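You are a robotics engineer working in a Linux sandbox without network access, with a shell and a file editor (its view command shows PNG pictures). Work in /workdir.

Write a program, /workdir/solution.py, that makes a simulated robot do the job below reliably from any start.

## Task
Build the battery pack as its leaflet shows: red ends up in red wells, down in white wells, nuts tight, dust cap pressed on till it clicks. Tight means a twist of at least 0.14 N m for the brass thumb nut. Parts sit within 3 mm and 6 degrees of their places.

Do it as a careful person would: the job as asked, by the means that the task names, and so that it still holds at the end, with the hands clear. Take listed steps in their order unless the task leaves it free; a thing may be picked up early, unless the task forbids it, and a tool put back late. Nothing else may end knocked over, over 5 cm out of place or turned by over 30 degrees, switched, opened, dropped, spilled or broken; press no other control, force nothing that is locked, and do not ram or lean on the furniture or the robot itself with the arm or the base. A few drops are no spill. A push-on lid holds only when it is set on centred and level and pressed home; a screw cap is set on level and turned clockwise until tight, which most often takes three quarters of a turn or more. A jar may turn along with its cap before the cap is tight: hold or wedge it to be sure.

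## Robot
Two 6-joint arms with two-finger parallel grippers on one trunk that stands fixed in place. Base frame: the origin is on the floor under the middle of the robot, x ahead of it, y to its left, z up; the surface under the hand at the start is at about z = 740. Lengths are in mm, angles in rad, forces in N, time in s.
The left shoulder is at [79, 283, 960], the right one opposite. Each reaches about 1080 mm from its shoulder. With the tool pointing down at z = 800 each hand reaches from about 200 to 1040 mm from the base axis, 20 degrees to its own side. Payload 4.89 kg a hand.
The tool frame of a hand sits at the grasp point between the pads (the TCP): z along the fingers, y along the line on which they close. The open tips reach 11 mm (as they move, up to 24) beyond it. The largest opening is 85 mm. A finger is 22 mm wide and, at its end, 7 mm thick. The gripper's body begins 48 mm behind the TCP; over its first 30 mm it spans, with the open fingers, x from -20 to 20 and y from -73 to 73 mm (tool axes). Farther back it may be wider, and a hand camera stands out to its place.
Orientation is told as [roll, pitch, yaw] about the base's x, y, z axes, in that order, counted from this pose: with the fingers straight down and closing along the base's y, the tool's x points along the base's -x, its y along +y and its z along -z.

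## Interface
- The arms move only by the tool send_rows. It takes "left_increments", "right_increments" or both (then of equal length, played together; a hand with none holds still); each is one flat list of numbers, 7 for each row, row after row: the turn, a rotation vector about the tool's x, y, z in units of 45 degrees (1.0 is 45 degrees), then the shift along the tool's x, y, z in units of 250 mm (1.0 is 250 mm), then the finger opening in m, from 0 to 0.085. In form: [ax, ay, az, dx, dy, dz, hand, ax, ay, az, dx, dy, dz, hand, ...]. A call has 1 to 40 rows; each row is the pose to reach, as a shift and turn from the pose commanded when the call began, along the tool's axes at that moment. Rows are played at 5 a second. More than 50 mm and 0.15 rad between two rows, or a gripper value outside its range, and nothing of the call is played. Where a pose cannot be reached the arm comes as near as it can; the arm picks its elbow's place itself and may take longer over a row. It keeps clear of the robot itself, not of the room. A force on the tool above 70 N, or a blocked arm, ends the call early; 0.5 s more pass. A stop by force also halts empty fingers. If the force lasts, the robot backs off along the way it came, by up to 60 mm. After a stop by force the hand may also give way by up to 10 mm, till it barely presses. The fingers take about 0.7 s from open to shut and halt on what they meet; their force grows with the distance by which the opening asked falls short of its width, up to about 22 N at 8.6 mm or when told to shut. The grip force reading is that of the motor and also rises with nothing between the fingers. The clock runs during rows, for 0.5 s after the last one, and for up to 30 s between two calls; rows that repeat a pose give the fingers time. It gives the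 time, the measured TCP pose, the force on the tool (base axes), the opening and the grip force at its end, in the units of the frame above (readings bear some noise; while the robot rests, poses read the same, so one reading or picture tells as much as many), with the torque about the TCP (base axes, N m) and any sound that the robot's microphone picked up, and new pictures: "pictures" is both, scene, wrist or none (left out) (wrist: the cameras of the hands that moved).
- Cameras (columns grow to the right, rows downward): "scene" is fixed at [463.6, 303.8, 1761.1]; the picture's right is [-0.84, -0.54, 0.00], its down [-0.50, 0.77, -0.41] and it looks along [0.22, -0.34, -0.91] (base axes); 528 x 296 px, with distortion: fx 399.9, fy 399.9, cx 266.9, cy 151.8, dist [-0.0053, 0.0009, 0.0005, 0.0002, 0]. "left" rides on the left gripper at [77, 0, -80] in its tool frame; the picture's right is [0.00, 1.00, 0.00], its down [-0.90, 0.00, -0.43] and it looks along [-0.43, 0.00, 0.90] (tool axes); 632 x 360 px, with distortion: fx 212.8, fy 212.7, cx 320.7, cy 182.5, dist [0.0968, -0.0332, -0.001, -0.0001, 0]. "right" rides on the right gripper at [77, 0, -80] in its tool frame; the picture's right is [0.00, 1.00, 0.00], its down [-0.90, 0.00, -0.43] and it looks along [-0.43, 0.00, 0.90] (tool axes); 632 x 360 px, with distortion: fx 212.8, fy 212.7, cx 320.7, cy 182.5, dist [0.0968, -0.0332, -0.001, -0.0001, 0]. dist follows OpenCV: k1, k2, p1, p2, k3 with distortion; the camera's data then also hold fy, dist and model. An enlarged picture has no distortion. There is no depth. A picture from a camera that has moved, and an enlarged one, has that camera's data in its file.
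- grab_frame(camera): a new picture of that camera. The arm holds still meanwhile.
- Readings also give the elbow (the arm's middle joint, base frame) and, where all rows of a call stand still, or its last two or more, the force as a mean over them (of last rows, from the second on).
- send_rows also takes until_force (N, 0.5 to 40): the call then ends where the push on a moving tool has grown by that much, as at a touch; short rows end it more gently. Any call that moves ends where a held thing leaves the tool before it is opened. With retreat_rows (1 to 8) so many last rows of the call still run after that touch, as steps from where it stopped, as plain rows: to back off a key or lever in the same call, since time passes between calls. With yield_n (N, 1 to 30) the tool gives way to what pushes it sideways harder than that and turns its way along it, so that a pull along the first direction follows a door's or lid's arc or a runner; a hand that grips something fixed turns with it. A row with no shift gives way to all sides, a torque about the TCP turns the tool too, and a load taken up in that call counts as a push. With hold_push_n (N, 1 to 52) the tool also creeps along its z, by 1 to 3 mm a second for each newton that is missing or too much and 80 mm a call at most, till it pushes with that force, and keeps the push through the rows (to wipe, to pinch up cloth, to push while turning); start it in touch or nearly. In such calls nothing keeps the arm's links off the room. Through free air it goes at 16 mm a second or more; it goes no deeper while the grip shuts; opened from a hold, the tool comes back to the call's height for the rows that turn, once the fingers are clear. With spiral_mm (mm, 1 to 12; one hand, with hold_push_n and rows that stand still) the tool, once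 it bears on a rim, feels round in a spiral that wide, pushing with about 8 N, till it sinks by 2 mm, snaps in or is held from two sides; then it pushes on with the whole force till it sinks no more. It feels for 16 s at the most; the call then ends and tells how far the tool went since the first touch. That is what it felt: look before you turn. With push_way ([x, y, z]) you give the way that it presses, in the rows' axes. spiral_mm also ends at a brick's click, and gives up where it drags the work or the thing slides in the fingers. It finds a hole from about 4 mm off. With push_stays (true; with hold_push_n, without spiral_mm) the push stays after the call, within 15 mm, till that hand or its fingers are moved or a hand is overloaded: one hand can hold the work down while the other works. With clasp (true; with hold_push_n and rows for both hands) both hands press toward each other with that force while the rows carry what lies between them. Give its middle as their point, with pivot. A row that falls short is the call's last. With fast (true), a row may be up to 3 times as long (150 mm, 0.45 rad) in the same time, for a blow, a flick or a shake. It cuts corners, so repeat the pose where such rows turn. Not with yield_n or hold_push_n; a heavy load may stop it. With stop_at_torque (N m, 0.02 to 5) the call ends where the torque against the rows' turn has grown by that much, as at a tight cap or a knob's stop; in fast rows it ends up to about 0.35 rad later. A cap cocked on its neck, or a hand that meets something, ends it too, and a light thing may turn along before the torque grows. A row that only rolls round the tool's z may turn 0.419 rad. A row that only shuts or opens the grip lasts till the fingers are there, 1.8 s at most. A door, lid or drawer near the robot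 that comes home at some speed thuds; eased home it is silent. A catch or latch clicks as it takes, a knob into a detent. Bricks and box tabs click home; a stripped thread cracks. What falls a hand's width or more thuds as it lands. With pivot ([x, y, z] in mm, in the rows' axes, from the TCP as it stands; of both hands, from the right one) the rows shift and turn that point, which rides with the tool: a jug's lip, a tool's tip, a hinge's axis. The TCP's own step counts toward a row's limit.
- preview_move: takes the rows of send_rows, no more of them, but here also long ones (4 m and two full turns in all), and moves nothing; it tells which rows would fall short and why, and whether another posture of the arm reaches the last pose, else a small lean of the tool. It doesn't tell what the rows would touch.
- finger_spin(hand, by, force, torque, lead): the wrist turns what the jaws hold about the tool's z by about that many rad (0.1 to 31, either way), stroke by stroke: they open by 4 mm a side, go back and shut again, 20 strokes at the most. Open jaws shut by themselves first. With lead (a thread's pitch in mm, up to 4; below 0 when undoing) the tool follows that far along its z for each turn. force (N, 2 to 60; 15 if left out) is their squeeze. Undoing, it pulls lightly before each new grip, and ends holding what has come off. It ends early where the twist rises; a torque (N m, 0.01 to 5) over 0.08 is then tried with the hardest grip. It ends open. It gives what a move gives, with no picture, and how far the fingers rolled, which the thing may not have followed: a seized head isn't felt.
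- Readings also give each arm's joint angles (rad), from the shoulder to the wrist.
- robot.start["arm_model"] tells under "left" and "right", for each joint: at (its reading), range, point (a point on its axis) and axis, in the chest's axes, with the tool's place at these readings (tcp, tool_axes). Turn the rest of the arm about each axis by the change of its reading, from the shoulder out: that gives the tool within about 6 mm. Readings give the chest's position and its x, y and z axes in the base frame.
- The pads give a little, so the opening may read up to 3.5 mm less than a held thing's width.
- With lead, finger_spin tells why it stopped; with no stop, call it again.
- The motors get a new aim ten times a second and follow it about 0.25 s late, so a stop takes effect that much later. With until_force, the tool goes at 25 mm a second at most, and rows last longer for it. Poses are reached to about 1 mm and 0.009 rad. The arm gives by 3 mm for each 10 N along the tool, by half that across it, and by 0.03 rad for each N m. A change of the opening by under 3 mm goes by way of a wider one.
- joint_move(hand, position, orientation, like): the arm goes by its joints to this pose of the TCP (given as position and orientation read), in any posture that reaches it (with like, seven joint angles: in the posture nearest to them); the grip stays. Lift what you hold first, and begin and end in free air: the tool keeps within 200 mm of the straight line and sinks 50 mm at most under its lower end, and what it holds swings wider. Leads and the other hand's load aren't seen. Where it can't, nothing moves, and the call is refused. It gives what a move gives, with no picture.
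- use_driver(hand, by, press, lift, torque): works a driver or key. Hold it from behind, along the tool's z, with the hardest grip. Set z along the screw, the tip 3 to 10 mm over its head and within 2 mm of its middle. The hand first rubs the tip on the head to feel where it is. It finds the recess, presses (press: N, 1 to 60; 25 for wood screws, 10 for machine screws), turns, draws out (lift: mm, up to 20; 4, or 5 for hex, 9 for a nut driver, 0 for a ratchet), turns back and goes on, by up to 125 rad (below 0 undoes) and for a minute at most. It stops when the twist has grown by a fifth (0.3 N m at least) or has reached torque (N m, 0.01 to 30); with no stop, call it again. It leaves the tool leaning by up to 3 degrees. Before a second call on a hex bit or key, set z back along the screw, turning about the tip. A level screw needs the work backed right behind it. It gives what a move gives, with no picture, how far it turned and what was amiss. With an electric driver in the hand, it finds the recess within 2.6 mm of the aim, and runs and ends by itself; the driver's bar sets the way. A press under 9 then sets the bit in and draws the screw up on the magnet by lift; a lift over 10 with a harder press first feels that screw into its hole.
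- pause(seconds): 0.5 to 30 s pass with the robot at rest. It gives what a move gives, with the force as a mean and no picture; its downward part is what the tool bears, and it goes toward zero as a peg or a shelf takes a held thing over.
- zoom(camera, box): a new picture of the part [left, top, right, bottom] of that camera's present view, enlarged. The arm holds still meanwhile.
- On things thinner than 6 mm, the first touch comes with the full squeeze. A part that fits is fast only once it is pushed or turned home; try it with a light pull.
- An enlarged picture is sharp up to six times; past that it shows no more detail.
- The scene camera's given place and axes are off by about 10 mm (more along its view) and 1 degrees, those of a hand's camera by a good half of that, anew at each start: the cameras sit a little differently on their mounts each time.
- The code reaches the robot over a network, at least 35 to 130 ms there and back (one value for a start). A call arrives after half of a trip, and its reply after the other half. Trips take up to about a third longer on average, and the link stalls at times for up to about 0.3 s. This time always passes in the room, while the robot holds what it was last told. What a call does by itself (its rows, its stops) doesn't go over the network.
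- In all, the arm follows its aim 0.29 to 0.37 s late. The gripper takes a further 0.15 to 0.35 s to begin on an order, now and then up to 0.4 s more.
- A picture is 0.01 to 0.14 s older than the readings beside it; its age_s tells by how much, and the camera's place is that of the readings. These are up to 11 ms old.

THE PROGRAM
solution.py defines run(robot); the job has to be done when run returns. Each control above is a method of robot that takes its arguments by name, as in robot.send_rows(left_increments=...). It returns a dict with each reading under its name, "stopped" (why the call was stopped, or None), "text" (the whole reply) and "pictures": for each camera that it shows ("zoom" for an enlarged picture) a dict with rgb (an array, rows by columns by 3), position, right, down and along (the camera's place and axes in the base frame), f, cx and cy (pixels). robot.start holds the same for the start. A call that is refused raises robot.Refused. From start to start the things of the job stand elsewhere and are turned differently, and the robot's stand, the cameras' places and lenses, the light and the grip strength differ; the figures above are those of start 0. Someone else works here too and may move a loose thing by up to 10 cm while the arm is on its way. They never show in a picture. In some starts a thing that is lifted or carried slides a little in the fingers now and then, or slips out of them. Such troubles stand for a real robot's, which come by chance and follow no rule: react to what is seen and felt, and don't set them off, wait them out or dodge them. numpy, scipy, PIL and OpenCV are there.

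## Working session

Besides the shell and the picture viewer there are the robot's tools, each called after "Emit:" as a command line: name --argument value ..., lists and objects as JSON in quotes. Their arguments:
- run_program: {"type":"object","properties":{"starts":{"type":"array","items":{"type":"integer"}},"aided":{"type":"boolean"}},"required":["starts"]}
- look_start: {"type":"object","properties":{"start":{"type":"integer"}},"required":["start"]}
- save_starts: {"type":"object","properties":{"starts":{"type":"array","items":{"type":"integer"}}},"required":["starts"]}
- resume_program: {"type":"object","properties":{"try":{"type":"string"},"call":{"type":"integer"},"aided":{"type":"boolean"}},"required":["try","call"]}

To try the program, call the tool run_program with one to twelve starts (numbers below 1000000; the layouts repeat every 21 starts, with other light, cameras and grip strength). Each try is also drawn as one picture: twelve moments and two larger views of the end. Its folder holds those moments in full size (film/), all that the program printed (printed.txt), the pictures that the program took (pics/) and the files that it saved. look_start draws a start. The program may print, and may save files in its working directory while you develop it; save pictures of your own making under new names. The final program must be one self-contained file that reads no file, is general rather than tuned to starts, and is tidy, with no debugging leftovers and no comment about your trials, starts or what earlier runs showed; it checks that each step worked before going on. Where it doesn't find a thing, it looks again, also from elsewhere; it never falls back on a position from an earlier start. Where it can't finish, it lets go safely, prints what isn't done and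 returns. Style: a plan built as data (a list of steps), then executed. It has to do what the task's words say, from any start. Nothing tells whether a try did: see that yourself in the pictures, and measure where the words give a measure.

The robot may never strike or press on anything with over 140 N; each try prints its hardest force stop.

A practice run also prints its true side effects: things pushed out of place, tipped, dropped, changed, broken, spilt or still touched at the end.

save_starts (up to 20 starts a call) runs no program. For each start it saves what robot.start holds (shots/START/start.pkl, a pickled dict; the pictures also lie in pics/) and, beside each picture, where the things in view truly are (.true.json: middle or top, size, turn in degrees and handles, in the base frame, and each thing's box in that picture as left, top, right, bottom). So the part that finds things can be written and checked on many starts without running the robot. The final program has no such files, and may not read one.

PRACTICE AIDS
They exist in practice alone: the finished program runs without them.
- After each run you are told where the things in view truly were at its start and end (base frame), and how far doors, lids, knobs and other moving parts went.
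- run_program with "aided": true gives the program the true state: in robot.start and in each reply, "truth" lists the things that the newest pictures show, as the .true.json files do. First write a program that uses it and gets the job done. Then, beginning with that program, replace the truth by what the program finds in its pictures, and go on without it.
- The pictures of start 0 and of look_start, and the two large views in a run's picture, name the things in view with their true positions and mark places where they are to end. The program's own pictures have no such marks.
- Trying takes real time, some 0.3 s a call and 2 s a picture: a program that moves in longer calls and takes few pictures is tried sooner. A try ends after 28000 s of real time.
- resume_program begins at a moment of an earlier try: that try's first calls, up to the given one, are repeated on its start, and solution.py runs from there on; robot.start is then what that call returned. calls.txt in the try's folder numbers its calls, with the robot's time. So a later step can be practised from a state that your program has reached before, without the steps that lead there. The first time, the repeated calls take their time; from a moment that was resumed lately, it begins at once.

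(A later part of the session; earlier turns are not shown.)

```bash
cd /workdir; cat src/a_shapes.py src/c_hands.py
```

```text
"""Builds the battery pack that the leaflet shows.

The hand cameras survey the table and calibrate themselves on the pack case. Every part is then
found by its colours, measured by fitting its outline to an enlarged picture, measured again in
the fingers, set in its place with a force-guarded move and checked there.
Lengths are in mm, angles in rad, forces in N; poses are 4 x 4 matrices.
"""
import itertools
from dataclasses import dataclass, field, replace
from functools import cached_property, lru_cache

import cv2
import numpy as np
from scipy import fft
from scipy.optimize import least_squares
from scipy.spatial import ConvexHull
from scipy.spatial.transform import Rotation

TABLE = 740.0


class Trouble(Exception):
    """An attempt did not work; the step may be tried again."""


class Dropped(Trouble):
    """A part has slipped out of the fingers."""

    def __init__(self, shape, frame):
        super().__init__(f'the {shape.name} slipped out of the fingers')
        self.shape, self.frame = shape, frame


# ---------------------------------------------------------------- poses

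def pose(position=(0, 0, 0), turn=(0, 0, 0)):
    result = np.eye(4)
    result[:3, :3] = cv2.Rodrigues(np.array(turn, float))[0]
    result[:3, 3] = position
    return result


def shift(x=0.0, y=0.0, z=0.0):
    return pose((x, y, z))


def spin(angle):
    return pose(turn=(0, 0, angle))


def inverse(frame):
    return np.linalg.inv(frame)


def carry(frame, points):
    return np.asarray(points, float) @ frame[:3, :3].T + frame[:3, 3]


def turn_of(frame):
    return Rotation.from_matrix(frame[:3, :3]).as_rotvec()


def heading(frame):
    return np.arctan2(frame[1, 0], frame[0, 0])


def tilt(frame):
    return np.arccos(np.clip(frame[2, 2], -1, 1))


def wrap(angle, period=2 * np.pi):
    return (angle + period / 2) % period - period / 2


def nearest_turn(frame, like, period):
    """The pose, turned about its own z by whole periods (0: freely) to be most like the other."""
    angle = heading(inverse(frame) @ like)
    return frame @ spin(angle - wrap(angle, period) if period else angle)


def apart(a, b):
    """The level distance between two poses."""
    return np.linalg.norm(a[:2, 3] - b[:2, 3])


DOWN = pose(turn=(0, np.pi, 0))


def tool_pose(position, yaw=0.0, lean=0.0):
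    """Fingers down, turned by yaw, their tips leaning away from the hand camera by lean."""
    return shift(*position) @ spin(yaw) @ pose(turn=(0, -lean, 0)) @ DOWN


def yaw_of(tool):
    return np.arctan2(-tool[0, 1], tool[1, 1])


# ---------------------------------------------------------------- shapes

@dataclass(frozen=True)
class Prism:
    """An upright prism on a rounded rectangle. One that is not solid is a hole or a marking."""
    hx: float
    hy: float
    corner: float
    z0: float
    z1: float
    colour: str = ''
    x: float = 0.0
    y: float = 0.0
    solid: bool = True

    def distance(self, points):
        """The signed distance from the prism's wall, seen from above."""
        dx = np.abs(points[..., 0] - self.x) - self.hx + self.corner
        dy = np.abs(points[..., 1] - self.y) - self.hy + self.corner
        return (np.hypot(np.maximum(dx, 0), np.maximum(dy, 0))
                + np.minimum(np.maximum(dx, dy), 0) - self.corner)

    @cached_property
    def contour(self):
        arcs = []
        for k, (sx, sy) in enumerate([(1, 1), (-1, 1), (-1, -1), (1, -1)]):
            angle = (k + np.linspace(0, 1, 25)) * np.pi / 2
            arcs.append(np.c_[self.x + sx * (self.hx - self.corner) + self.corner * np.cos(angle),
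                              self.y + sy * (self.hy - self.corner) + self.corner * np.sin(angle)])
        return np.vstack(arcs + [arcs[0][:1]])

    def outline(self, z, spacing):
        """Evenly spaced points round the prism at height z, and their tangents."""
        run = np.r_[0, np.cumsum(np.linalg.norm(np.diff(self.contour, axis=0), axis=1) + 1e-9)]
        count = max(16, int(run[-1] / spacing))
        where = (np.arange(count) + 0.5) * run[-1] / count

        def at(s):
            return np.c_[np.interp(s, run, self.contour[:, 0]),
                         np.interp(s, run, self.contour[:, 1]), np.full(count, float(z))]
        tangents = at(where + 0.2) - at(where - 0.2)
        return at(where), tangents / np.linalg.norm(tangents, axis=1)[:, None]

    def flanks(self, eye, spacing):
        """The two upright lines in which the prism's wall ends for an eye at this point."""
        rays = self.contour - eye[:2]
        ahead = np.array([self.x, self.y]) - eye[:2]
        angles = np.arctan2(rays @ [-ahead[1], ahead[0]], rays @ ahead)
        heights = np.arange(self.z0 + spacing, self.z1 - spacing / 2, spacing)
        points = np.array([[*self.contour[k], z] for k in (angles.argmin(), angles.argmax())
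                           for z in heights]).reshape(-1, 3)
        return points, np.tile([0.0, 0.0, 1.0], (len(points), 1))

    def grown(self, by):
        return replace(self, hx=self.hx + by, hy=self.hy + by, corner=max(self.corner + by, 0.1))

    def moved(self, x, y, z):
        return replace(self, x=self.x + x, y=self.y + y, z0=self.z0 + z, z1=self.z1 + z)

    def hides(self, points, eye, margin):
        """Which of the points lie behind the prism, grown by margin, for an eye at this point."""
        rays = eye - points
        rise = np.where(np.abs(rays[:, 2]) < 1e-6, 1e-6, rays[:, 2])
        ends = np.sort([(self.z0 - margin - points[:, 2]) / rise,
                        (self.z1 + margin - points[:, 2]) / rise], axis=0).clip(0, 1)
        level = rays[:, :2]
        square = (level ** 2).sum(1) + 1e-9
        nearest = (([self.x, self.y] - points[:, :2]) * level).sum(1) / square
        span = np.hypot(self.hx, self.hy) / np.sqrt(square)
        along = np.clip(nearest + np.linspace(-1, 1, 13)[:, None] * span, *ends)
        inside = self.distance(points[:, :2] + along[..., None] * level) < margin
        return inside.any(0) & (ends[1] > ends[0])


def rod(radius, z0, z1, colour='', x=0.0, y=0.0):
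    return Prism(radius, radius, radius, z0, z1, colour, x, y)


def mark(hx, hy, corner, z, colour='', x=0.0, y=0.0):
    return Prism(hx, hy, corner, z, z, colour, x, y, solid=False)


def spot(radius, z, colour='', x=0.0, y=0.0):
    return mark(radius, radius, radius, z, colour, x, y)


@dataclass(frozen=True, eq=False)
class Shape:
    """A part, with its origin in the middle of its foot; later prisms paint over earlier ones."""
    name: str
    prisms: tuple
    levels: tuple = ()          # heights at which its colours are looked for
    period: float = np.pi       # turn after which it looks the same; 0 for a round part
    spacing: float = 1.0        # between the points of its edges

    @cached_property
    def solids(self):
        return [p for p in self.prisms if p.solid]

    @cached_property
    def height(self):
        return max(p.z1 for p in self.prisms)

    @cached_property
    def radius(self):
        return max(np.linalg.norm(p.contour, axis=1).max() for p in self.prisms)

    def outlines(self, end):
        found = []
        for prism in self.prisms if end == 'z1' else self.solids:
            z = getattr(prism, end)
            points, tangents = prism.outline(z, self.spacing)
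            free = np.ones(len(points), bool)
            for other in self.solids:
                if prism.solid and other is not prism and other.z0 <= z <= other.z1:
                    free &= other.distance(points) > -0.05
            found.append((points[free], tangents[free]))
        return found

    @cached_property
    def rims(self):
        return self.outlines('z1')

    @cached_property
    def feet(self):
        return self.outlines('z0')

    def edges(self, eye, feet=False):
        """Points and tangents of the edges that the shape shows to an eye in its own frame."""
        lines = self.rims + (self.feet if feet else [])
        lines += [p.flanks(eye, self.spacing) for p in self.solids
                  if p.z1 - p.z0 > 10 and p.distance(eye) > 5]
        points, tangents = (np.vstack(column) for column in zip(*lines))
        seen = np.ones(len(points), bool)
        for prism in self.solids:
            seen &= ~prism.hides(points, eye, -0.2)
        return points[seen], tangents[seen]

    def paint(self, points):
        """The colours at these points of its own frame."""
        colours = np.full(points.shape[:-1], '', object)
        for prism in self.prisms:
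            level = (points[..., 2] > prism.z0 - 0.01) & (points[..., 2] < prism.z1 + 0.01)
            colours[level & (prism.distance(points) < 0)] = prism.colour
        return colours

    @cached_property
    def skin(self):
        """Points all round the shape's walls."""
        return np.vstack([p.outline(z, 4)[0] for p in self.solids
                          for z in np.linspace(p.z0, p.z1, 2 + int((p.z1 - p.z0) / 20))])

    @cached_property
    def surface(self):
        """Some points on its coloured faces: their places, their colours, and normals as long as
        the areas that they stand for."""
        rings = []
        for prism in self.solids:
            levels = np.linspace(prism.z0 + 1, prism.z1 - 1, 2 + int((prism.z1 - prism.z0) / 12))
            for z in levels:
                points, tangents = prism.grown(-0.1).outline(z, 3)
                rings.append((points, np.cross(tangents, (0, 0, 3 * (prism.z1 - prism.z0) / len(levels)))))
            area = cv2.contourArea(np.float32(prism.contour))
            for inset, (z, up) in itertools.product((1.5, 3), ((prism.z0, -1), (prism.z1, 1))):
                points = prism.grown(-inset).outline(z, 3)[0]
                rings.append((points, np.tile([0, 0, up * area / 2 / len(points)], (len(points), 1))))
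        points, normals = (np.vstack(column) for column in zip(*rings))
        colours = self.paint(points)
        outside = points + 0.5 * normals / np.linalg.norm(normals, axis=1)[:, None]
        showing = np.flatnonzero((colours != '') & (self.paint(outside) == ''))
        some = np.random.default_rng(0).permutation(showing)[:200]
        return points[some], colours[some], normals[some]

    @cached_property
    def flip(self):
        """The half turn that stands its main body on its head."""
        return shift(z=self.solids[0].z0 + self.solids[0].z1) @ pose(turn=(np.pi, 0, 0))

    def middle(self, frame):
        """A level frame in the middle of the shape."""
        return pose(carry(frame, (0, 0, self.height / 2)))

    def beside(self, frame, points):
        """How far these points are from the shape at this pose, seen from above."""
        sides = ConvexHull(carry(frame, self.skin)[:, :2]).equations.astype(np.float32)
        return (np.float32(points[..., :2]) @ sides[:, :2].T + sides[:, 2]).max(-1)

    def distance(self, points):
        """How far these points of its own frame are from the shape or the space under it."""
        return np.min([np.maximum(p.distance(points), points[..., 2] - p.z1)
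                       for p in self.solids], axis=0)


WELLS = [(x, y) for y in (18.0, -18.0) for x in (0.0, 25.0, -25.0)]
STUDS = (48.0, -48.0)
HOLDER_FLOOR, LEAFLET_SLOPE, LEAFLET_TOP = 5.0, 2.2, 285.0
DECK, WELL_FLOOR, SLOT_FLOOR, STUD_TOP = 20.0, 5.0, 5.0, 107.0
THREAD_TOP, PITCH = 95.5, 0.8


def plate(hx, hy, colour):
    """A flat part with an ear for each stud."""
    return (Prism(hx, hy, 8, 0, 8, colour), Prism(58, 11, 9, 0, 8, colour),
            *(spot(3, 8, '', x) for x in STUDS))


CASE = Shape('pack case', (
    Prism(59, 33, 8, 0, DECK, 'dark'), mark(26.55, 4.05, 0.1, DECK, 'dark'),
    *(spot(r, DECK, 'well', x, y) for x, y in WELLS for r in (12.15, 10.8)),
    *(rod(2.47, DECK, STUD_TOP - 2, '', x) for x in STUDS)), (DECK,), spacing=2.0)
CELL_RED_UP = Shape('cell', (rod(10.47, 1, 61, 'purple'), rod(10.47, 61, 69.2, 'red'),
                             spot(3.85, 70.4), spot(9.6, 1, 'white')), (25, 50, 69), 0)
CELL_RED_DOWN = Shape('cell', (rod(10.5, 1, 68.7, 'purple'), spot(9.6, 70, 'white')), (25, 50, 70), 0)
BOARD = Shape('monitor board', (Prism(26, 3.5, 0.7, 0, 64, 'green'),), (18, 64), spacing=1.5)
SLEEVE = Shape('sleeve', (rod(6.5, 0, 32, 'white'), spot(2.85, 32)), (10, 22, 32), 0, 0.7)
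GRID = Shape('cell grid', (*plate(40, 32.5, 'orange'), mark(27.1, 4.4, 0.1, 8),
                           *(spot(11.5, 8, '', x, y) for x, y in WELLS)), (8,), spacing=2.0)
CONTACTS = Shape('contact board', (*plate(38, 29, 'blue'),
                                   *(mark(5, 23, 0.1, 8, '', x) for x in (-25, 0, 25))),
                 (8,), spacing=1.5)
LID = Shape('lid', (*plate(38, 29, 'dark'), Prism(8, 4.5, 2, 8, 17, 'yellow'),
                    *(spot(1.75, 17, 'yellow', x) for x in (-3.6, 3.6))), (8,), spacing=1.5)
NUT = Shape('thumb nut', (rod(10.9, 0, 12, 'yellow'), spot(2.73, 12)), (12,), 0, 0.8)
CAP = Shape('dust cap', (Prism(11.5, 8, 3, 0, 14, 'red'), mark(8.3, 4.8, 2, 0, 'red')), (5, 13), spacing=0.8)
CELLS = (CELL_RED_UP, CELL_RED_DOWN)
PLATES = (GRID, CONTACTS, LID)
UPSIDE_DOWN = {CELL_RED_UP: CELL_RED_DOWN, CELL_RED_DOWN: CELL_RED_UP, SLEEVE: SLEEVE, GRID: GRID, NUT: NUT}
GOLD_CONTACTS = Prism(20, 3.5, 0.1, 3, 11, 'yellow')        # at the board's foot


def stacked(plates):
    """The case and these (plate, seat) pairs as one shape."""
    prisms = [prism.moved(*seat[:3, 3]) for shape, seat in plates for prism in shape.prisms]
    top = max([DECK] + [seat[2, 3] + shape.levels[0] for shape, seat in plates])
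    return replace(CASE, prisms=(*CASE.prisms, *prisms), levels=(top,))


def tip_reach(gap):
    """How far the finger tips stand beyond the TCP at this opening."""
    return np.sqrt(56.8 ** 2 - (gap / 2 - 5.4) ** 2) - 32.3


@lru_cache
def gripper(gap):
    """The fingers, their links, the body and the camera of a hand, in its tool frame."""
    tip, y = tip_reach(gap), gap / 2
    prisms = [rod(39, -200, -88), Prism(20, 72, 3, -90, tip - 72),
              Prism(10, 21, 1, -125, -83, x=-48)]
    for side in (1, -1):
        prisms += [Prism(11, 3.5, 1, tip - 38, tip, y=side * (y + 3.5)),
                   Prism(7.5, 3.5, 1, tip - 38, tip - 6, y=side * (y + 10)),
                   Prism(14, 10, 1, tip - 48, tip - 37, y=side * (y + 10)),
                   Prism(18, 22, 1, tip - 72, tip - 46, y=side * (0.8 * y + 24))]
    return Shape('hand', tuple(prisms), spacing=7.0)


CAMERA_BODY = Prism(28, 15, 2, -115, -72, x=68)
CAMERA_CORNERS = [(96, 15, -72), (96, -15, -72)]


# ---------------------------------------------------------------- moving

class Link:
    """The robot and its latest readings."""

    def __init__(self, robot):
        self.robot = robot
        self.reading = dict(robot.start)
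        self.sounds = []

    def do(self, control, **arguments):
        try:
            reply = getattr(self.robot, control)(**arguments)
        except self.robot.Refused as refusal:
            raise Trouble(f'{control} was refused: {refusal}') from refusal
        self.reading.update(reply)
        self.sounds.append(str(reply.get('heard', '')))
        return reply


def swing_of(tool):
    """The shortest turn that takes straight down to the direction of the fingers."""
    axis = np.cross([0, 0, -1], tool[:3, 2])
    return axis * np.arctan2(np.linalg.norm(axis), -tool[2, 2]) / (np.linalg.norm(axis) + 1e-12)


class Hand:
    """One arm with its gripper and its camera."""

    OPEN = 85.0

    def __init__(self, link, name):
        self.link, self.name = link, name
        self.side = 1 if name == 'left' else -1
        self.base = np.add(link.reading['chest position'], link.reading['arm_model'][name]['point'][0])
        self.camera = Camera(link.reading['pictures'][name])
        self.rest = tool_pose((450, 440 * self.side, 1060))
        self.aim = self.tool        # the commanded pose, from which rows count
        self.opening = self.OPEN
        self.held = None            # the part in the fingers
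        self.grip = np.eye(4)       # its pose in the tool frame

    def read(self, what):
        return np.array(self.link.reading[f'{self.name}_{what}'], float)

    @property
    def tool(self):
        turn = Rotation.from_euler('xyz', self.read('orientation')).as_rotvec()
        return pose(self.read('position'), turn) @ DOWN

    @property
    def gap(self):
        return float(self.read('finger_gap'))

    @property
    def load(self):
        """The held part and its pose, as a list that may be empty."""
        return [(self.held, self.tool @ self.grip)] if self.held else []

    def bearing(self, tool):
        """The direction of the upright plane in which the arm folds."""
        x, y, _ = carry(tool, (0, 0, -242)) - self.base
        return np.arctan2(y, x) + self.side * np.arcsin(min(1, 134 / np.hypot(x, y)))

    def awkwardness(self, tool):
        """How far the wrist is rolled from its middle."""
        return abs(wrap(yaw_of(tool) - self.bearing(tool)))

    def posture(self, tool):
        """Points along the forearm and wrist for this tool pose, or None if it is out of reach."""
        bearing, along, back = self.bearing(tool), tool[:3, 2], tool[:3, 0]
        across = np.array([np.sin(bearing), -np.cos(bearing), 0])
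        axis = np.cross(across, along)
        if np.linalg.norm(axis) < 0.25:
            return None
        axis /= np.linalg.norm(axis)
        wrist = carry(tool, (0, 0, -242))
        joint = wrist - 100 * axis - 134 * self.side * across
        stretch = np.linalg.norm(joint - self.base)
        roll = np.arctan2(np.cross(axis, back) @ along, -axis @ back)
        if not 220 < stretch < 812 or abs(roll) > 2.92:
            return None
        lift = np.arccos((425 ** 2 + stretch ** 2 - 392 ** 2) / (2 * 425 * stretch))
        elbow = self.base + carry(pose(turn=across * lift), joint - self.base) * 425 / stretch
        return np.array([wrist, wrist - 100 * axis, joint, *np.linspace(joint, elbow, 5)[1:]])

    def reaches(self, *tools):
        return all(self.posture(tool) is not None for tool in tools)

    def within_reach(self, tool):
        """The pose, drawn toward the shoulder as far as it takes to reach it."""
        inward = (self.base - tool[:3, 3]) * [1, 1, 0]
        for share in np.arange(0, 0.5, 0.01):
            if self.reaches(pose(share * inward) @ tool):
                return pose(share * inward) @ tool
        raise Trouble(f'the {self.name} hand cannot take this pose')

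    def line(self, start, goal, shares):
        """Poses on the straight way, turning in the sense that the wrist allows."""
        ends = []
        for tool in (start, goal):
            swing, bearing = swing_of(tool), self.bearing(tool)
            yaw = bearing + wrap(yaw_of(pose(turn=-swing) @ tool) - bearing)
            ends.append(np.r_[tool[:3, 3], swing, yaw])
        steps = [ends[0] + share * (ends[1] - ends[0]) for share in shares]
        return [pose(step[:3], step[3:6]) @ spin(step[6]) @ DOWN for step in steps]

    def play(self, poses, **options):
        """Sends one row for each pose and tells why the call was stopped, if it was."""
        rows = []
        for target in poses:
            step = inverse(self.aim) @ target
            rows += [*turn_of(step) / (np.pi / 4), *step[:3, 3] / 250, self.opening / 1000]
        options[f'{self.name}_increments'] = [float(value) for value in rows]
        gap = self.gap
        stopped = self.link.do('send_rows', pictures='none', **options)['stopped']
        self.follow(poses[-1], stopped)
        if self.held and not self.opening and (self.gap < 3 or 'left the tool' in (stopped or '')):
            note('DROP', self.held.name, (self.tool @ self.grip)[:3, 3], self.gap, stopped)
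            dropped, self.held = Dropped(*self.load[0]), None
            self.set_fingers(gap + 8)
            raise dropped
        return stopped

    def follow(self, goal, stopped):
        """Keeps track of the commanded pose, which the measured one follows with some play."""
        miss = inverse(goal) @ self.tool
        if stopped:
            self.aim = self.tool
        elif np.linalg.norm(self.read('contact_force')) > 4:
            self.aim = goal
        elif np.linalg.norm(miss[:3, 3]) > 2.5 or np.linalg.norm(turn_of(miss)) > 0.02:
            self.aim = self.tool
        else:
            self.aim = goal @ pose(0.1 * miss[:3, 3], 0.1 * turn_of(miss))

    def move(self, goal, pace=1.0, opening=None):
        """Goes through free air, easing in and out."""
        if opening is not None:
            self.opening = opening
        probe = self.line(self.aim, goal, np.linspace(0, 1, 9))
        steps = [inverse(a) @ b for a, b in zip(probe, probe[1:])]
        length = 8 * max(max(np.linalg.norm(s[:3, 3]) / 44, np.linalg.norm(turn_of(s)) / 0.135)
                         for s in steps)
        count = int(np.ceil(1.5 * length / pace)) + 1
        if count > 38:
            self.move(probe[4], pace)
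            return self.move(goal, pace)
        time = np.arange(1, count + 1) / count
        stopped = self.play(self.line(self.aim, goal, [*time ** 2 * (3 - 2 * time), 1]))
        if stopped:
            raise Trouble(f'the {self.name} hand was stopped: {stopped}')

    def feel(self, goal, force, step=2.0):
        """Goes slowly till the push has grown by force, and tells whether it met something."""
        count = int(np.clip(np.ceil(np.linalg.norm((goal - self.aim)[:3, 3]) / step), 1, 40))
        shares = np.arange(1, count + 1) / count
        return bool(self.play(self.line(self.aim, goal, shares), until_force=force))

    def push(self):
        """The force on the resting tool."""
        self.link.do('pause', seconds=0.5)
        return self.read('mean force')

    def set_fingers(self, opening):
        self.opening = float(np.clip(opening, 0, self.OPEN))
        self.play([self.aim] * 2)

    def twirl(self, angle, torque):
        """Spins what is between the fingers down its thread; tells how far, and if it stopped."""
        reply = self.link.do('finger_spin', hand=self.name, by=float(angle), force=15,
                             torque=torque, lead=PITCH)
        self.aim, self.opening = self.tool, self.gap
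        note('spin', angle, torque, reply['fingers rolled'], reply['stopped'], self.tool[:3, 3])
        return reply['fingers rolled'], reply['stopped']

    def view(self, box):
        picture = self.link.do('zoom', camera=self.name, box=[int(v) for v in box])['pictures']['zoom']
        return View(picture, self.camera, self.tool, round(self.gap))

    def look(self, points):
        """An enlarged picture that holds these points."""
        return self.view(self.camera.box_round(carry(inverse(self.tool), points)))
```

```bash
cd /workdir; cat src/b_vision.py
```

```text
# ---------------------------------------------------------------- pictures

MAT_TINT = np.array([0.80, 1.0, 0.85], np.float32)


class Camera:
    """What is learnt about a hand camera: the error of its mount and how it sees the green mat."""

    def __init__(self, picture):
        self.focal, self.centre = picture['f'], np.array([picture['cx'], picture['cy']])
        self.size = np.array(picture['rgb'].shape[1::-1])
        self.error = np.eye(4)
        self.mat = MAT_TINT * 140
        self.offsets = []           # where the pictures tell that it sits, in the tool frame
        self.told = None            # their mean

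    def box_round(self, points):
        """The part of the camera's picture that holds these points of the tool frame."""
        local = carry(inverse(self.mount), points)
        rays = (local[:, :2] / np.maximum(local[:, 2:], 1)).clip(-1.5, 1.5)
        square = (rays ** 2).sum(1, keepdims=True).clip(0, 1.5)
        pixels = self.focal * rays * (1 + 0.097 * square - 0.033 * square ** 2) + self.centre
        low, high = pixels.min(0), pixels.max(0)
        size = self.size * np.clip(((high - low) / self.size).max(), 1 / 6, 1)
        corner = ((low + high - size) / 2).clip(0, self.size - size)
        return [*corner, *(corner + size)]

    def learn_tint(self, views):
        pixels = np.vstack([view.rgb[::4, ::4].reshape(-1, 3) for view in views])
        hue, saturation, value = cv2.cvtColor(pixels[None] / np.float32(255), cv2.COLOR_RGB2HSV)[0].T
        mat = (hue > 70) & (hue < 180) & (saturation > 0.08) & (saturation < 0.45) & (value > 0.2)
        if mat.sum() > 500:
            self.mat = np.median(pixels[mat], axis=0).astype(np.float32)
        for view in views:
            view.__dict__.pop('colours', None)

    def learn_place(self, offset):
        if len(self.offsets) < 12:
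            self.offsets.append(offset)
            rest = [inverse(offset) @ other for other in self.offsets]
            self.told = offset @ pose(np.mean([r[:3, 3] for r in rest], axis=0),
                                      np.mean([turn_of(r) for r in rest], axis=0))

    @property
    def mount(self):
        """The camera's pose in the tool frame."""
        return self.told @ self.error


def camera_pose(picture):
    axes = np.array([picture['right'], picture['down'], picture['along']], float).T
    return pose(picture['position'], Rotation.from_matrix(axes).as_rotvec())


class View:
    """An enlarged picture of a hand camera, with the fingers that stand in it."""

    def __init__(self, picture, camera, tool, gap):
        self.rgb = np.ascontiguousarray(picture['rgb'])
        self.focal = picture['f']
        self.centre = np.array([picture['cx'], picture['cy']])
        self.told = camera_pose(picture)
        self.camera = camera
        self.fingers = gripper(gap)
        camera.learn_place(inverse(tool) @ self.told)

    @property
    def frame(self):
        return self.told @ self.camera.error

    @property
    def tool(self):
        return self.frame @ inverse(self.camera.mount)

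    def project(self, points, frame=np.eye(4)):
        """The pixels of points that are given in this frame."""
        local = carry(inverse(self.frame) @ frame, points)
        return self.focal * local[..., :2] / np.maximum(local[..., 2:], 1) + self.centre

    def inside(self, pixels, border=4):
        size = np.array(self.rgb.shape[1::-1])
        return ((pixels > border) & (pixels < size - 1 - border)).all(-1)

    def unhidden(self, points, frame, others=()):
        """Which points of this frame no finger and none of the other (shape, pose) pairs hide."""
        seen = self.inside(self.project(points, frame))
        for shape, place in [(self.fingers, self.tool), *others]:
            local = carry(inverse(place) @ frame, points)
            eye = (inverse(place) @ self.frame)[:3, 3]
            for prism in shape.solids:
                seen &= ~prism.hides(local, eye, 0.6)
        return seen

    @cached_property
    def smooth(self):
        return cv2.GaussianBlur(np.sqrt(self.rgb / np.float32(255)), (0, 0), 0.8)

    @cached_property
    def colours(self):
        """Masks of the colours that matter, judged against the look of the mat."""
        rgb = cv2.GaussianBlur(self.rgb, (0, 0), 0.6) * (MAT_TINT / self.camera.mat)
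        hue, sat, value = cv2.split(cv2.cvtColor(rgb.astype(np.float32), cv2.COLOR_RGB2HSV))
        greenish = (hue > 95) & (hue < 175)
        bluish = (hue > 190) & (hue < 236)
        masks = {
            'red': ((hue > 335) | (hue < 12)) & (sat > 0.25) & (value > 0.35),
            'orange': (hue >= 12) & (hue < 36) & (sat > 0.33) & (value > 0.5),
            'yellow': (hue < 70) & (((hue >= 34) & (sat > 0.33) & (value > 0.3))
                                    | ((hue > 44) & (sat > 0.17) & (value > 1.4))),
            'green': greenish & (sat > 0.38),
            'blue': bluish & (sat > 0.25) & (sat + value / 2 > 1.03) & (value > 0.6),
            'purple': (hue >= 238) & (hue < 320) & (sat > 0.18),
            'white': (sat < 0.15) & (value > 0.95),
            'pale': (sat < 0.25) & (value > 0.8),
            'dark': (value < 0.9) & ((sat < 0.1) | (~greenish & (sat < 0.2)) | (value < 0.25)),
            'mat': greenish & (sat > 0.11) & (sat < 0.38) & (value > 0.3)}
        masks['floor'] = masks['mat'] | (bluish & (sat > 0.17) & (value > 0.3) & ~masks['blue'])
        masks['well'] = masks['red'] | masks['white']
        return {name: mask.astype(np.uint8) * 255 for name, mask in masks.items()}

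    def draw(self, mask, prism, frame, value):
        corners = [[*xy, z] for xy in prism.contour[::6] for z in (prism.z0, prism.z1)]
        hull = cv2.convexHull(self.project(corners, frame).clip(-9e3, 9e3).astype(np.int32))
        cv2.fillConvexPoly(mask, hull, value)

    @cached_property
    def open_pixels(self):
        """A mask of where no finger stands in the picture."""
        mask = np.full(self.rgb.shape[:2], 255, np.uint8)
        for prism in self.fingers.solids[3:]:
            self.draw(mask, prism, self.tool, 0)
        return cv2.erode(mask, np.ones((9, 9), np.uint8))

    def wide_patches(self, mask, width):
        """The parts of a mask that are at least this wide on the table, small gaps aside."""
        def grow(region, by):
            return cv2.distanceTransform(np.uint8(~region), cv2.DIST_L2, 5) <= by * scale

        scale = self.focal / (self.frame[2, 3] - TABLE)
        closed = ~grow(~grow(mask > 0, width / 4), width / 4)
        return grow(~grow(~closed, width / 2), 0.7 * width)

    def share(self, colour, points, frame):
        """How many of these points show this colour, as a share of those in the picture."""
        pixels = self.project(points, frame)
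        u, v = np.round(pixels[self.inside(pixels)]).astype(int).T
        return self.colours[colour][v, u].mean() / 255 if len(u) else 0.0


# ---------------------------------------------------------------- fitting outlines

@dataclass
class Fit:
    pose: np.ndarray
    support: float      # share of the expected edge points at which the pictures show an edge
    count: int          # of expected edge points
    matches: list


def expected_edges(view, shape, frame, others, feet):
    """The edge points that a view should show of a shape, their pixels and their normals there."""
    points, tangents = shape.edges((inverse(frame) @ view.frame)[:3, 3], feet)
    seen = view.unhidden(points, frame, others)
    points, tangents = points[seen], tangents[seen]
    pixels = view.project(points, frame)
    along = view.project(points + 0.1 * tangents, frame) - pixels
    along /= np.linalg.norm(along, axis=1)[:, None] + 1e-9
    return points, pixels, np.c_[along[:, 1], -along[:, 0]]


def nearest_edges(view, pixels, normals, reach):
    """How far along each normal the picture's edge lies, and whether there is one."""
    steps = np.arange(-np.ceil(reach) - 1, np.ceil(reach) + 1.1, 0.5)
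    profile = 0
    for aside in (-1.5, 0, 1.5):
        at = (pixels[:, None] + steps[:, None] * normals[:, None]
              + aside * (normals[:, ::-1] * [1, -1])[:, None]).astype(np.float32)
        profile += cv2.remap(view.smooth, at, None, cv2.INTER_LINEAR,
                             borderMode=cv2.BORDER_REPLICATE) / 3
    slope = np.linalg.norm(profile[:, 2:] - profile[:, :-2], axis=2)
    before, here, after, steps = slope[:, :-2], slope[:, 1:-1], slope[:, 2:], steps[2:-2]
    peaks = here * (here >= before) * (here >= after)
    best = np.argmax(np.sqrt(peaks) * np.exp(-(steps / reach) ** 2), axis=1)
    a, b, c, peak = (values[np.arange(len(best)), best] for values in (before, here, after, peaks))
    offset = steps[best] + 0.25 * np.clip((a - c) / np.minimum(a - 2 * b + c, -1e-9), -2, 2)
    return offset, peak > 0.012


def search(view, shape, frame, spans, others=(), feet=False):
    """The pose near frame at which the shape's edges meet most edges of the picture.

    spans gives (half range, step) for some of the motions along and about the base's x, y and z.
    """
    points, pixels, normals = expected_edges(view, shape, frame, others, feet)
    if len(points) < 12:
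        return frame
    pick = np.linspace(0, len(points) - 1, min(len(points), 220)).astype(int)
    points, normals = points[pick], normals[pick].astype(np.float32)
    scale = view.focal / np.linalg.norm(frame[:3, 3] - view.frame[:3, 3])
    blur = max(0.8, 0.3 * scale * min(step for k, (_, step) in spans.items() if k < 3))
    image = cv2.GaussianBlur(view.smooth, (0, 0), blur)
    du, dv = (cv2.Sobel(image, cv2.CV_32F, *order) * blur / 8 for order in ((1, 0), (0, 1)))
    tensor = np.dstack([(du * du).sum(2), 2 * (du * dv).sum(2), (dv * dv).sum(2)])
    weights = np.c_[normals[:, 0] ** 2, normals[:, 0] * normals[:, 1], normals[:, 1] ** 2]
    axes = [np.linspace(-spans[k][0], spans[k][0], 2 * round(spans[k][0] / spans[k][1]) + 1)
            if k in spans else [0.0] for k in range(6)]
    shifts = np.array(list(itertools.product(*axes[:3])))
    middle = shape.middle(frame)
    best, best_score = frame, -1
    for turn in itertools.product(*axes[3:]):
        turned = middle @ pose(turn=turn) @ inverse(middle) @ frame
        at = view.project(carry(turned, points) + shifts[:, None]).astype(np.float32)
        across = (cv2.remap(tensor, at, None, cv2.INTER_LINEAR) * weights).sum(2).clip(0)
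        scores = (across / (across + 0.02 ** 2)).mean(1)
        if scores.max() > best_score:
            best, best_score = pose(shifts[scores.argmax()]) @ turned, scores.max()
    return best


def refine(views, shape, frame, sigmas, others=(), feet=False, reach=1.2, axes=None):
    """Fits a shape's edges to the views; sigmas tell how freely it moves along and about the axes."""
    sigmas, motion = np.array(sigmas, float), np.zeros(6)
    axes = shape.middle(frame) if axes is None else axes
    start = inverse(axes) @ frame
    matches, count, good = [], 0, 0

    def moved(by):
        return axes @ pose(by[:3], by[3:]) @ start

    def misfit(by):
        return np.concatenate([((view.project(points, moved(by)) - pixels) * normals).sum(1) / scale
                               for view, points, pixels, normals, scale in matches])

    for width in (reach, 0.6 * reach, 0.4, 0.35):
        matches, count = [], 0
        for view in views:
            points, pixels, normals = expected_edges(view, shape, moved(motion), others, feet)
            if len(points):
                scale = view.focal / np.linalg.norm(frame[:3, 3] - view.frame[:3, 3])
                offset, found = nearest_edges(view, pixels, normals, max(2.0, width * scale))
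                pixels = pixels + offset[:, None] * normals
                matches.append((view, points[found], pixels[found], normals[found], scale))
                count += len(points)
        if sum(len(match[1]) for match in matches) < 12:
            return Fit(frame, 0.0, count, [])
        for _ in range(4):
            errors = misfit(motion)
            slopes = np.array([misfit(motion + 0.01 * step) - errors
                               for step in np.diag(sigmas)]).T / 0.01
            weights = 1 / (1 + (3 * errors / width) ** 2) / 0.4 ** 2
            motion -= sigmas * np.linalg.solve(slopes.T * weights @ slopes + np.eye(6),
                                               slopes.T * weights @ errors + motion / sigmas)
        limit = np.concatenate([np.full(len(match[1]), max(0.3, 0.9 / match[4])) for match in matches])
        good = (np.abs(misfit(motion)) < limit).sum()
    return Fit(moved(motion), good / count, count, matches)


def best_of(fits):
    return max(fits, key=lambda fit: fit.support)


FIXED = 1e-4
ON_TABLE = (5, 5, FIXED, FIXED, FIXED, 0.2)
UNTURNED = (1, 1, FIXED, FIXED, FIXED, FIXED)
PLAY = (0.4, 0.4, FIXED, FIXED, FIXED, 0.005)
FREE = (10, 10, 10, 0.1, 0.1, 0.2)
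TUMBLED = (3, 3, 3, 0.1, 0.1, 0.1)


def calibrate(views, guesses):
    """Finds the error of a camera's mount from its views of the case, and the case's pose."""
    def free_fit(view, guess):
        return refine([view], CASE, refine([view], CASE, guess, FREE, reach=2.0).pose, FREE)

    def apply(values):
        camera.error = pose(values[:3], values[3:6])
        return pose((*values[6:8], TABLE), (0, 0, values[8]))

    def misfit(values):
        place = apply(values)
        return np.concatenate([((view.project(points, place) - pixels) * normals).sum(1) / scale
                               for fit in fits for view, points, pixels, normals, scale in fit.matches])

    camera, case = views[0].camera, guesses[0]
    before = camera.error
    spans = {0: (7.5, 1.5), 1: (7.5, 1.5), 2: (16, 2), 5: (0.12, 0.03)}
    fits = [free_fit(view, search(view, CASE, guess, spans)) for view, guess in zip(views, guesses)]
    if sum(fit.support > 0.42 for fit in fits) < 3:
        raise Trouble('the case is not clear in the pictures')
    values = np.r_[camera.error[:3, 3], turn_of(camera.error), case[:2, 3], heading(case)]
    for softness in (2.0, 0.5, 0.2, 0.2):
        values = least_squares(misfit, values, x_scale='jac', loss='cauchy', f_scale=softness).x
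        case = apply(values)
        fits = [best_of([fit, free_fit(view, case)]) for view, fit in zip(views, fits)]
    if np.median(np.abs(misfit(values))) > 0.5:
        camera.error = before
        raise Trouble('the pictures of the case do not agree')
    return case


# ---------------------------------------------------------------- searching the table

class Chart:
    """Views laid over a level grid, to find parts by their colours and to tell where it is free."""

    def __init__(self, views, middle, half, step=2.0):
        self.views, self.step = views, step
        self.corner = np.array(middle, float) - half
        self.shape = tuple((np.ones(2) * half * 2 / step).astype(int))
        self.places = self.corner + step * np.moveaxis(np.indices(self.shape), 0, -1)
        self.cache = {}

    def lay(self, view, mask, z):
        """A mask of a view as it falls on the level z over the table; rows run along x."""
        plane = np.array([[0, self.step, self.corner[0]], [self.step, 0, self.corner[1]],
                          [0, 0, TABLE + z], [0, 0, 1]])
        lens = np.array([[view.focal, 0, view.centre[0]], [0, view.focal, view.centre[1]], [0, 0, 1]])
        mapping = lens @ (inverse(view.frame) @ plane)[:3]
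        laid = cv2.warpPerspective(mask, mapping, self.shape[::-1],
                                   flags=cv2.INTER_LINEAR | cv2.WARP_INVERSE_MAP)
        rows, columns = np.ogrid[:self.shape[0], :self.shape[1]]
        ahead = mapping[2, 0] * columns + mapping[2, 1] * rows + mapping[2, 2] > 0
        return laid * ahead / np.float32(255)

    def share(self, colour, z):
        """For each place at this level, the share of the views that show the colour there."""
        if (colour, z) not in self.cache:
            votes = sum(self.lay(view, view.open_pixels & view.colours[colour] if colour
                                 else view.open_pixels, z) for view in self.views)
            self.cache[colour, z] = votes / np.maximum(self.share('', z), 1) if colour else votes
        return self.cache[colour, z]

    def patches(self, colour, z, length):
        """Where the views agree on a colour, without the tape and other lines of this length."""
        share, line = self.share(colour, z), np.ones((int(length / self.step) | 1, 1), np.uint8)
        lines = np.maximum(*(cv2.morphologyEx(share, cv2.MORPH_OPEN, k) for k in (line, line.T)))
        return (share - lines) ** 1.5

    def seen_through(self, colours, z):
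        """Where, at this level, some view looks through to one of these colours."""
        found = np.zeros(self.shape, bool)
        for view in self.views:
            mask = np.bitwise_or.reduce([view.colours[colour] for colour in colours])
            mask = cv2.erode(mask & view.open_pixels, np.ones((3, 3), np.uint8))
            found |= self.lay(view, mask, z) > 0.6
        return found

    def covers(self, places):
        return ((places >= self.corner) & (places <= self.places[-1, -1])).all(-1)

    def taken_from(self, other, values):
        """The values of another chart at this chart's places."""
        index = np.round((self.places - other.corner) / other.step).astype(int)
        return values[tuple(np.moveaxis(index.clip(0, np.array(other.shape) - 1), -1, 0))]

    def opened(self, mask, size):
        """The mask without what is narrower than size."""
        square = np.ones((int(size / self.step) | 1,) * 2, np.uint8)
        return cv2.morphologyEx(mask.astype(np.uint8), cv2.MORPH_OPEN, square) > 0

    def mat(self):
        """Where the green mat lies."""
        green = self.opened(self.share('mat', 0) > 0.5, 40).astype(np.uint8)
        outlines = cv2.findContours(green, cv2.RETR_EXTERNAL, cv2.CHAIN_APPROX_SIMPLE)[0]
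        if not outlines:
            raise Trouble('the green mat is not in view')
        left, top, width, height = cv2.boundingRect(max(outlines, key=cv2.contourArea))
        green[:] = 0
        green[top:top + height, left:left + width] = 1
        return green > 0

    def relief(self):
        """How high things stand at each place, and where the leaning leaflets are."""
        covered = ~self.opened(self.share('floor', 0) > 0.45, 24)
        leaflets = self.opened(covered, 170) & (self.places[..., 0] > 550)
        standing = self.opened(self.share('floor', 0) < 0.4, 28)
        standing |= ~self.seen_through(['floor', 'pale'], 0)
        heights = np.zeros(self.shape)
        for z in range(10, 120, 10):
            heights[standing] = z
            standing &= ~self.seen_through(['floor'] if z < 20 else ['floor', 'pale'], z)
        depth = np.zeros(self.shape[1])
        for row, leaning in zip(heights, leaflets):
            depth = (depth + self.step) * leaning
            row[leaning] = np.minimum(LEAFLET_SLOPE * depth, LEAFLET_TOP)[leaning]
        return heights, leaflets

    def find(self, shape, most, allowed=True, near=None):
        """The places that look most like the shape, best first, as (score, pose)."""
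        half = int((shape.radius + 7) / self.step)
        axis = np.arange(half, -half - 1, -1) * self.step
        grid = np.dstack([*np.meshgrid(axis, axis, indexing='ij'), np.zeros((len(axis),) * 2)])
        up = np.array([0, 0, 1.0])
        size = [fft.next_fast_len(length + 2 * half, True) for length in self.shape]
        layers = {(colour, z): fft.rfft2(self.patches(colour, z, 3 * shape.radius + 45), size)
                  for z in shape.levels for colour in set(shape.paint(grid + z * up).flat) - {''}}
        best, best_yaw = np.full(self.shape, -1.0), np.zeros(self.shape)
        for yaw in np.arange(0, shape.period, min(0.2, 7 / shape.radius)) if shape.period else [0]:
            local = carry(spin(-yaw), grid)
            close, spectrum = shape.distance(local) < 7, 0
            for (colour, z), layer in layers.items():
                own = shape.paint(local + z * up) == colour
                kernel = own / own.sum() - (close & ~own) / (close & ~own).sum()
                spectrum = spectrum + layer * fft.rfft2(np.float32(kernel / len(layers)), size)
            score = fft.irfft2(spectrum, size)[half:, half:][:self.shape[0], :self.shape[1]]
            best_yaw[score > best] = yaw
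            best = np.maximum(best, score)
        if near:
            allowed = allowed & (np.linalg.norm(self.places - near[0][:2, 3], axis=2) < near[1])
        best = np.where(allowed, best, -1)
        found = []
        for _ in range(most):
            at = np.unravel_index(best.argmax(), best.shape)
            found.append((best[at], pose((*self.places[at], TABLE), (0, 0, best_yaw[at]))))
            best[np.linalg.norm(self.places - self.places[at], axis=2) < max(shape.radius, 20)] = -1
        return found


# ---------------------------------------------------------------- parts that lie anyhow

class Evidence:
    """What some views tell of a part that is none of the known (shape, pose) pairs."""

    LOOKS = {'well': ['red', 'white'], '': ['white', 'dark']}

    def __init__(self, views, shape, known):
        self.views, self.shape, self.known = views, shape, known
        self.points, colours, self.normals = shape.surface
        names = sorted(set(colours), key=lambda name: name != shape.solids[0].colour)
        self.channels = np.array([names.index(colour) for colour in colours])
        self.weights = [np.dstack([self.weigh(view, name) for name in names]) for view in views]

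    def weigh(self, view, colour):
        """For each pixel: 1 if it shows the colour, less if something else explains that."""
        seen, explained = view.colours[colour], np.zeros(view.rgb.shape[:2], np.uint8)
        prisms = [(prism, frame) for shape, frame in self.known for prism in shape.prisms]
        for prism, frame in sorted(prisms, key=lambda pair: pair[0].z1 + pair[1][2, 3]):
            alike = colour in self.LOOKS.get(prism.colour, [prism.colour])
            view.draw(explained, prism.grown(2.0 * alike), frame, int(alike))
        if colour == 'white':
            explained |= view.wide_patches(seen, 21)
        weights = np.where(seen > 0, 1 - 0.75 * explained, -0.4) * (view.open_pixels > 0)
        return cv2.GaussianBlur(np.float32(weights), (0, 0), 1.0)

    def verdicts(self, points):
        """For each view: its weights at rows of points, colour by colour, and which points it holds."""
        for view, weights in zip(self.views, self.weights):
            pixels = view.project(points).astype(np.float32)
            yield view, np.atleast_3d(cv2.remap(weights, pixels, None, cv2.INTER_LINEAR)), view.inside(pixels)

    def filling(self, frames):
        """For each pose, how much of the part's colours its outline would hold: about 1 at best."""
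        turns = frames[:, :3, :3].transpose(0, 2, 1)
        points, normals = self.points @ turns + frames[:, None, :3, 3], self.normals @ turns
        total = 0
        for view, weights, _ in self.verdicts(points):
            rays = view.frame[:3, 3] - points.mean(1)
            areas = (normals @ (rays / np.linalg.norm(rays, axis=1)[:, None])[..., None])[..., 0].clip(0)
            total += (areas * weights[:, np.arange(len(self.channels)), self.channels]).sum(1)
        return 4 * total / np.linalg.norm(self.normals, axis=1).sum() / len(self.views)

    def blobs(self, levels, step):
        """For these level grids of points, how much each looks like the part's middle."""
        size = 1 + self.shape.radius / 3 / step
        scores = []
        for level in levels:
            total, count = np.sum([(weights[..., 0].clip(0), held)
                                   for _, weights, held in self.verdicts(level)], axis=0)
            agreed = (total / np.maximum(count, 2)) ** 3
            scores.append(cv2.GaussianBlur(agreed, (0, 0), size) - cv2.GaussianBlur(agreed, (0, 0), 3 * size))
        return np.clip(scores, 0, None)

    def leads(self, middle, half, most, earlier):
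        """The likeliest points over a piece of the table; what earlier views showed counts less."""
        chart = Chart(self.views, middle, half, 3.0)
        levels = np.array([np.dstack([chart.places, np.full(chart.shape, TABLE + z)])
                           for z in range(5, 125, 8)])
        scores = self.blobs(levels, chart.step)
        scores /= 1 + 6 * Evidence(earlier, self.shape, []).blobs(levels, chart.step)
        scores /= 1 + 3 * (((chart.places - middle) / half) ** 2).sum(2)
        found = []
        while len(found) < most and scores.max() > 0.003:
            found.append(levels[np.unravel_index(scores.argmax(), scores.shape)])
            scores[:, np.linalg.norm(chart.places - found[-1][:2], axis=2) < self.shape.radius + 30] = 0
        return found

    def settle(self, lead, turn, count=1200):
        """The pose, tipped about like turn, in which the shape best fills its colours in the views."""
        noise, centre = np.random.default_rng(0).normal, np.array([0, 0, self.shape.height / 2])
        turns = Rotation.from_rotvec(noise(0, (0.25, 0.25, 0), (count, 3))) * Rotation.from_rotvec(turn)
        turns = Rotation.from_rotvec(np.outer(np.linspace(0, 2 * np.pi, count), (0, 0, 1))) * turns
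        places = noise(lead, (10, 10, 16), (count, 3))
        frames = np.tile(np.eye(4), (count, 1, 1))
        for scale in np.geomspace(1, 0.06, 14):
            frames[:, :3, :3] = turns.as_matrix()
            lowest = (frames[:, 2, :3] @ (self.points - centre).T).min(1)
            places[:, 2] = np.maximum(places[:, 2], TABLE - lowest)
            frames[:, :3, 3] = places - frames[:, :3, :3] @ centre
            parents = np.resize(np.argsort(-self.filling(frames))[:count // 15], count)
            places = noise(places[parents], 5 * scale)
            turns = Rotation.from_rotvec(noise(0, 0.2 * scale, (count, 3))) * turns[parents]
        return frames[parents[0]]

    def merit(self, fit):
        merit = self.filling(fit.pose[None])[0] + fit.support + 0.05 * fit.pose[2, 2]
        if self.shape is BOARD:
            contacts = GOLD_CONTACTS.outline(7, 2)[0]
            merit += np.mean([view.share(GOLD_CONTACTS.colour, contacts, fit.pose) for view in self.views])
        return merit

    def fit(self, lead):
        """The best fit of the part near this point, on whichever side it lies."""
        turns = [(0, 0, 0), (np.pi / 2, 0, 0), (np.pi, 0, 0) if self.shape in CELLS else (0, np.pi / 2, 0)]
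        near = [(shape, frame) for shape, frame in self.known
                if apart(frame, pose(lead)) < shape.radius + self.shape.radius + 70]
        fits = []
        for frame in (self.settle(lead, turn) for turn in turns):
            for guess in (frame, frame @ self.shape.flip):
                for reach in (2.5, 1.2):
                    fit = refine(self.views, self.shape, guess, TUMBLED, near, True, reach)
                    guess = fit.pose
                fits.append(fit)
        return max(fits, key=self.merit)
```

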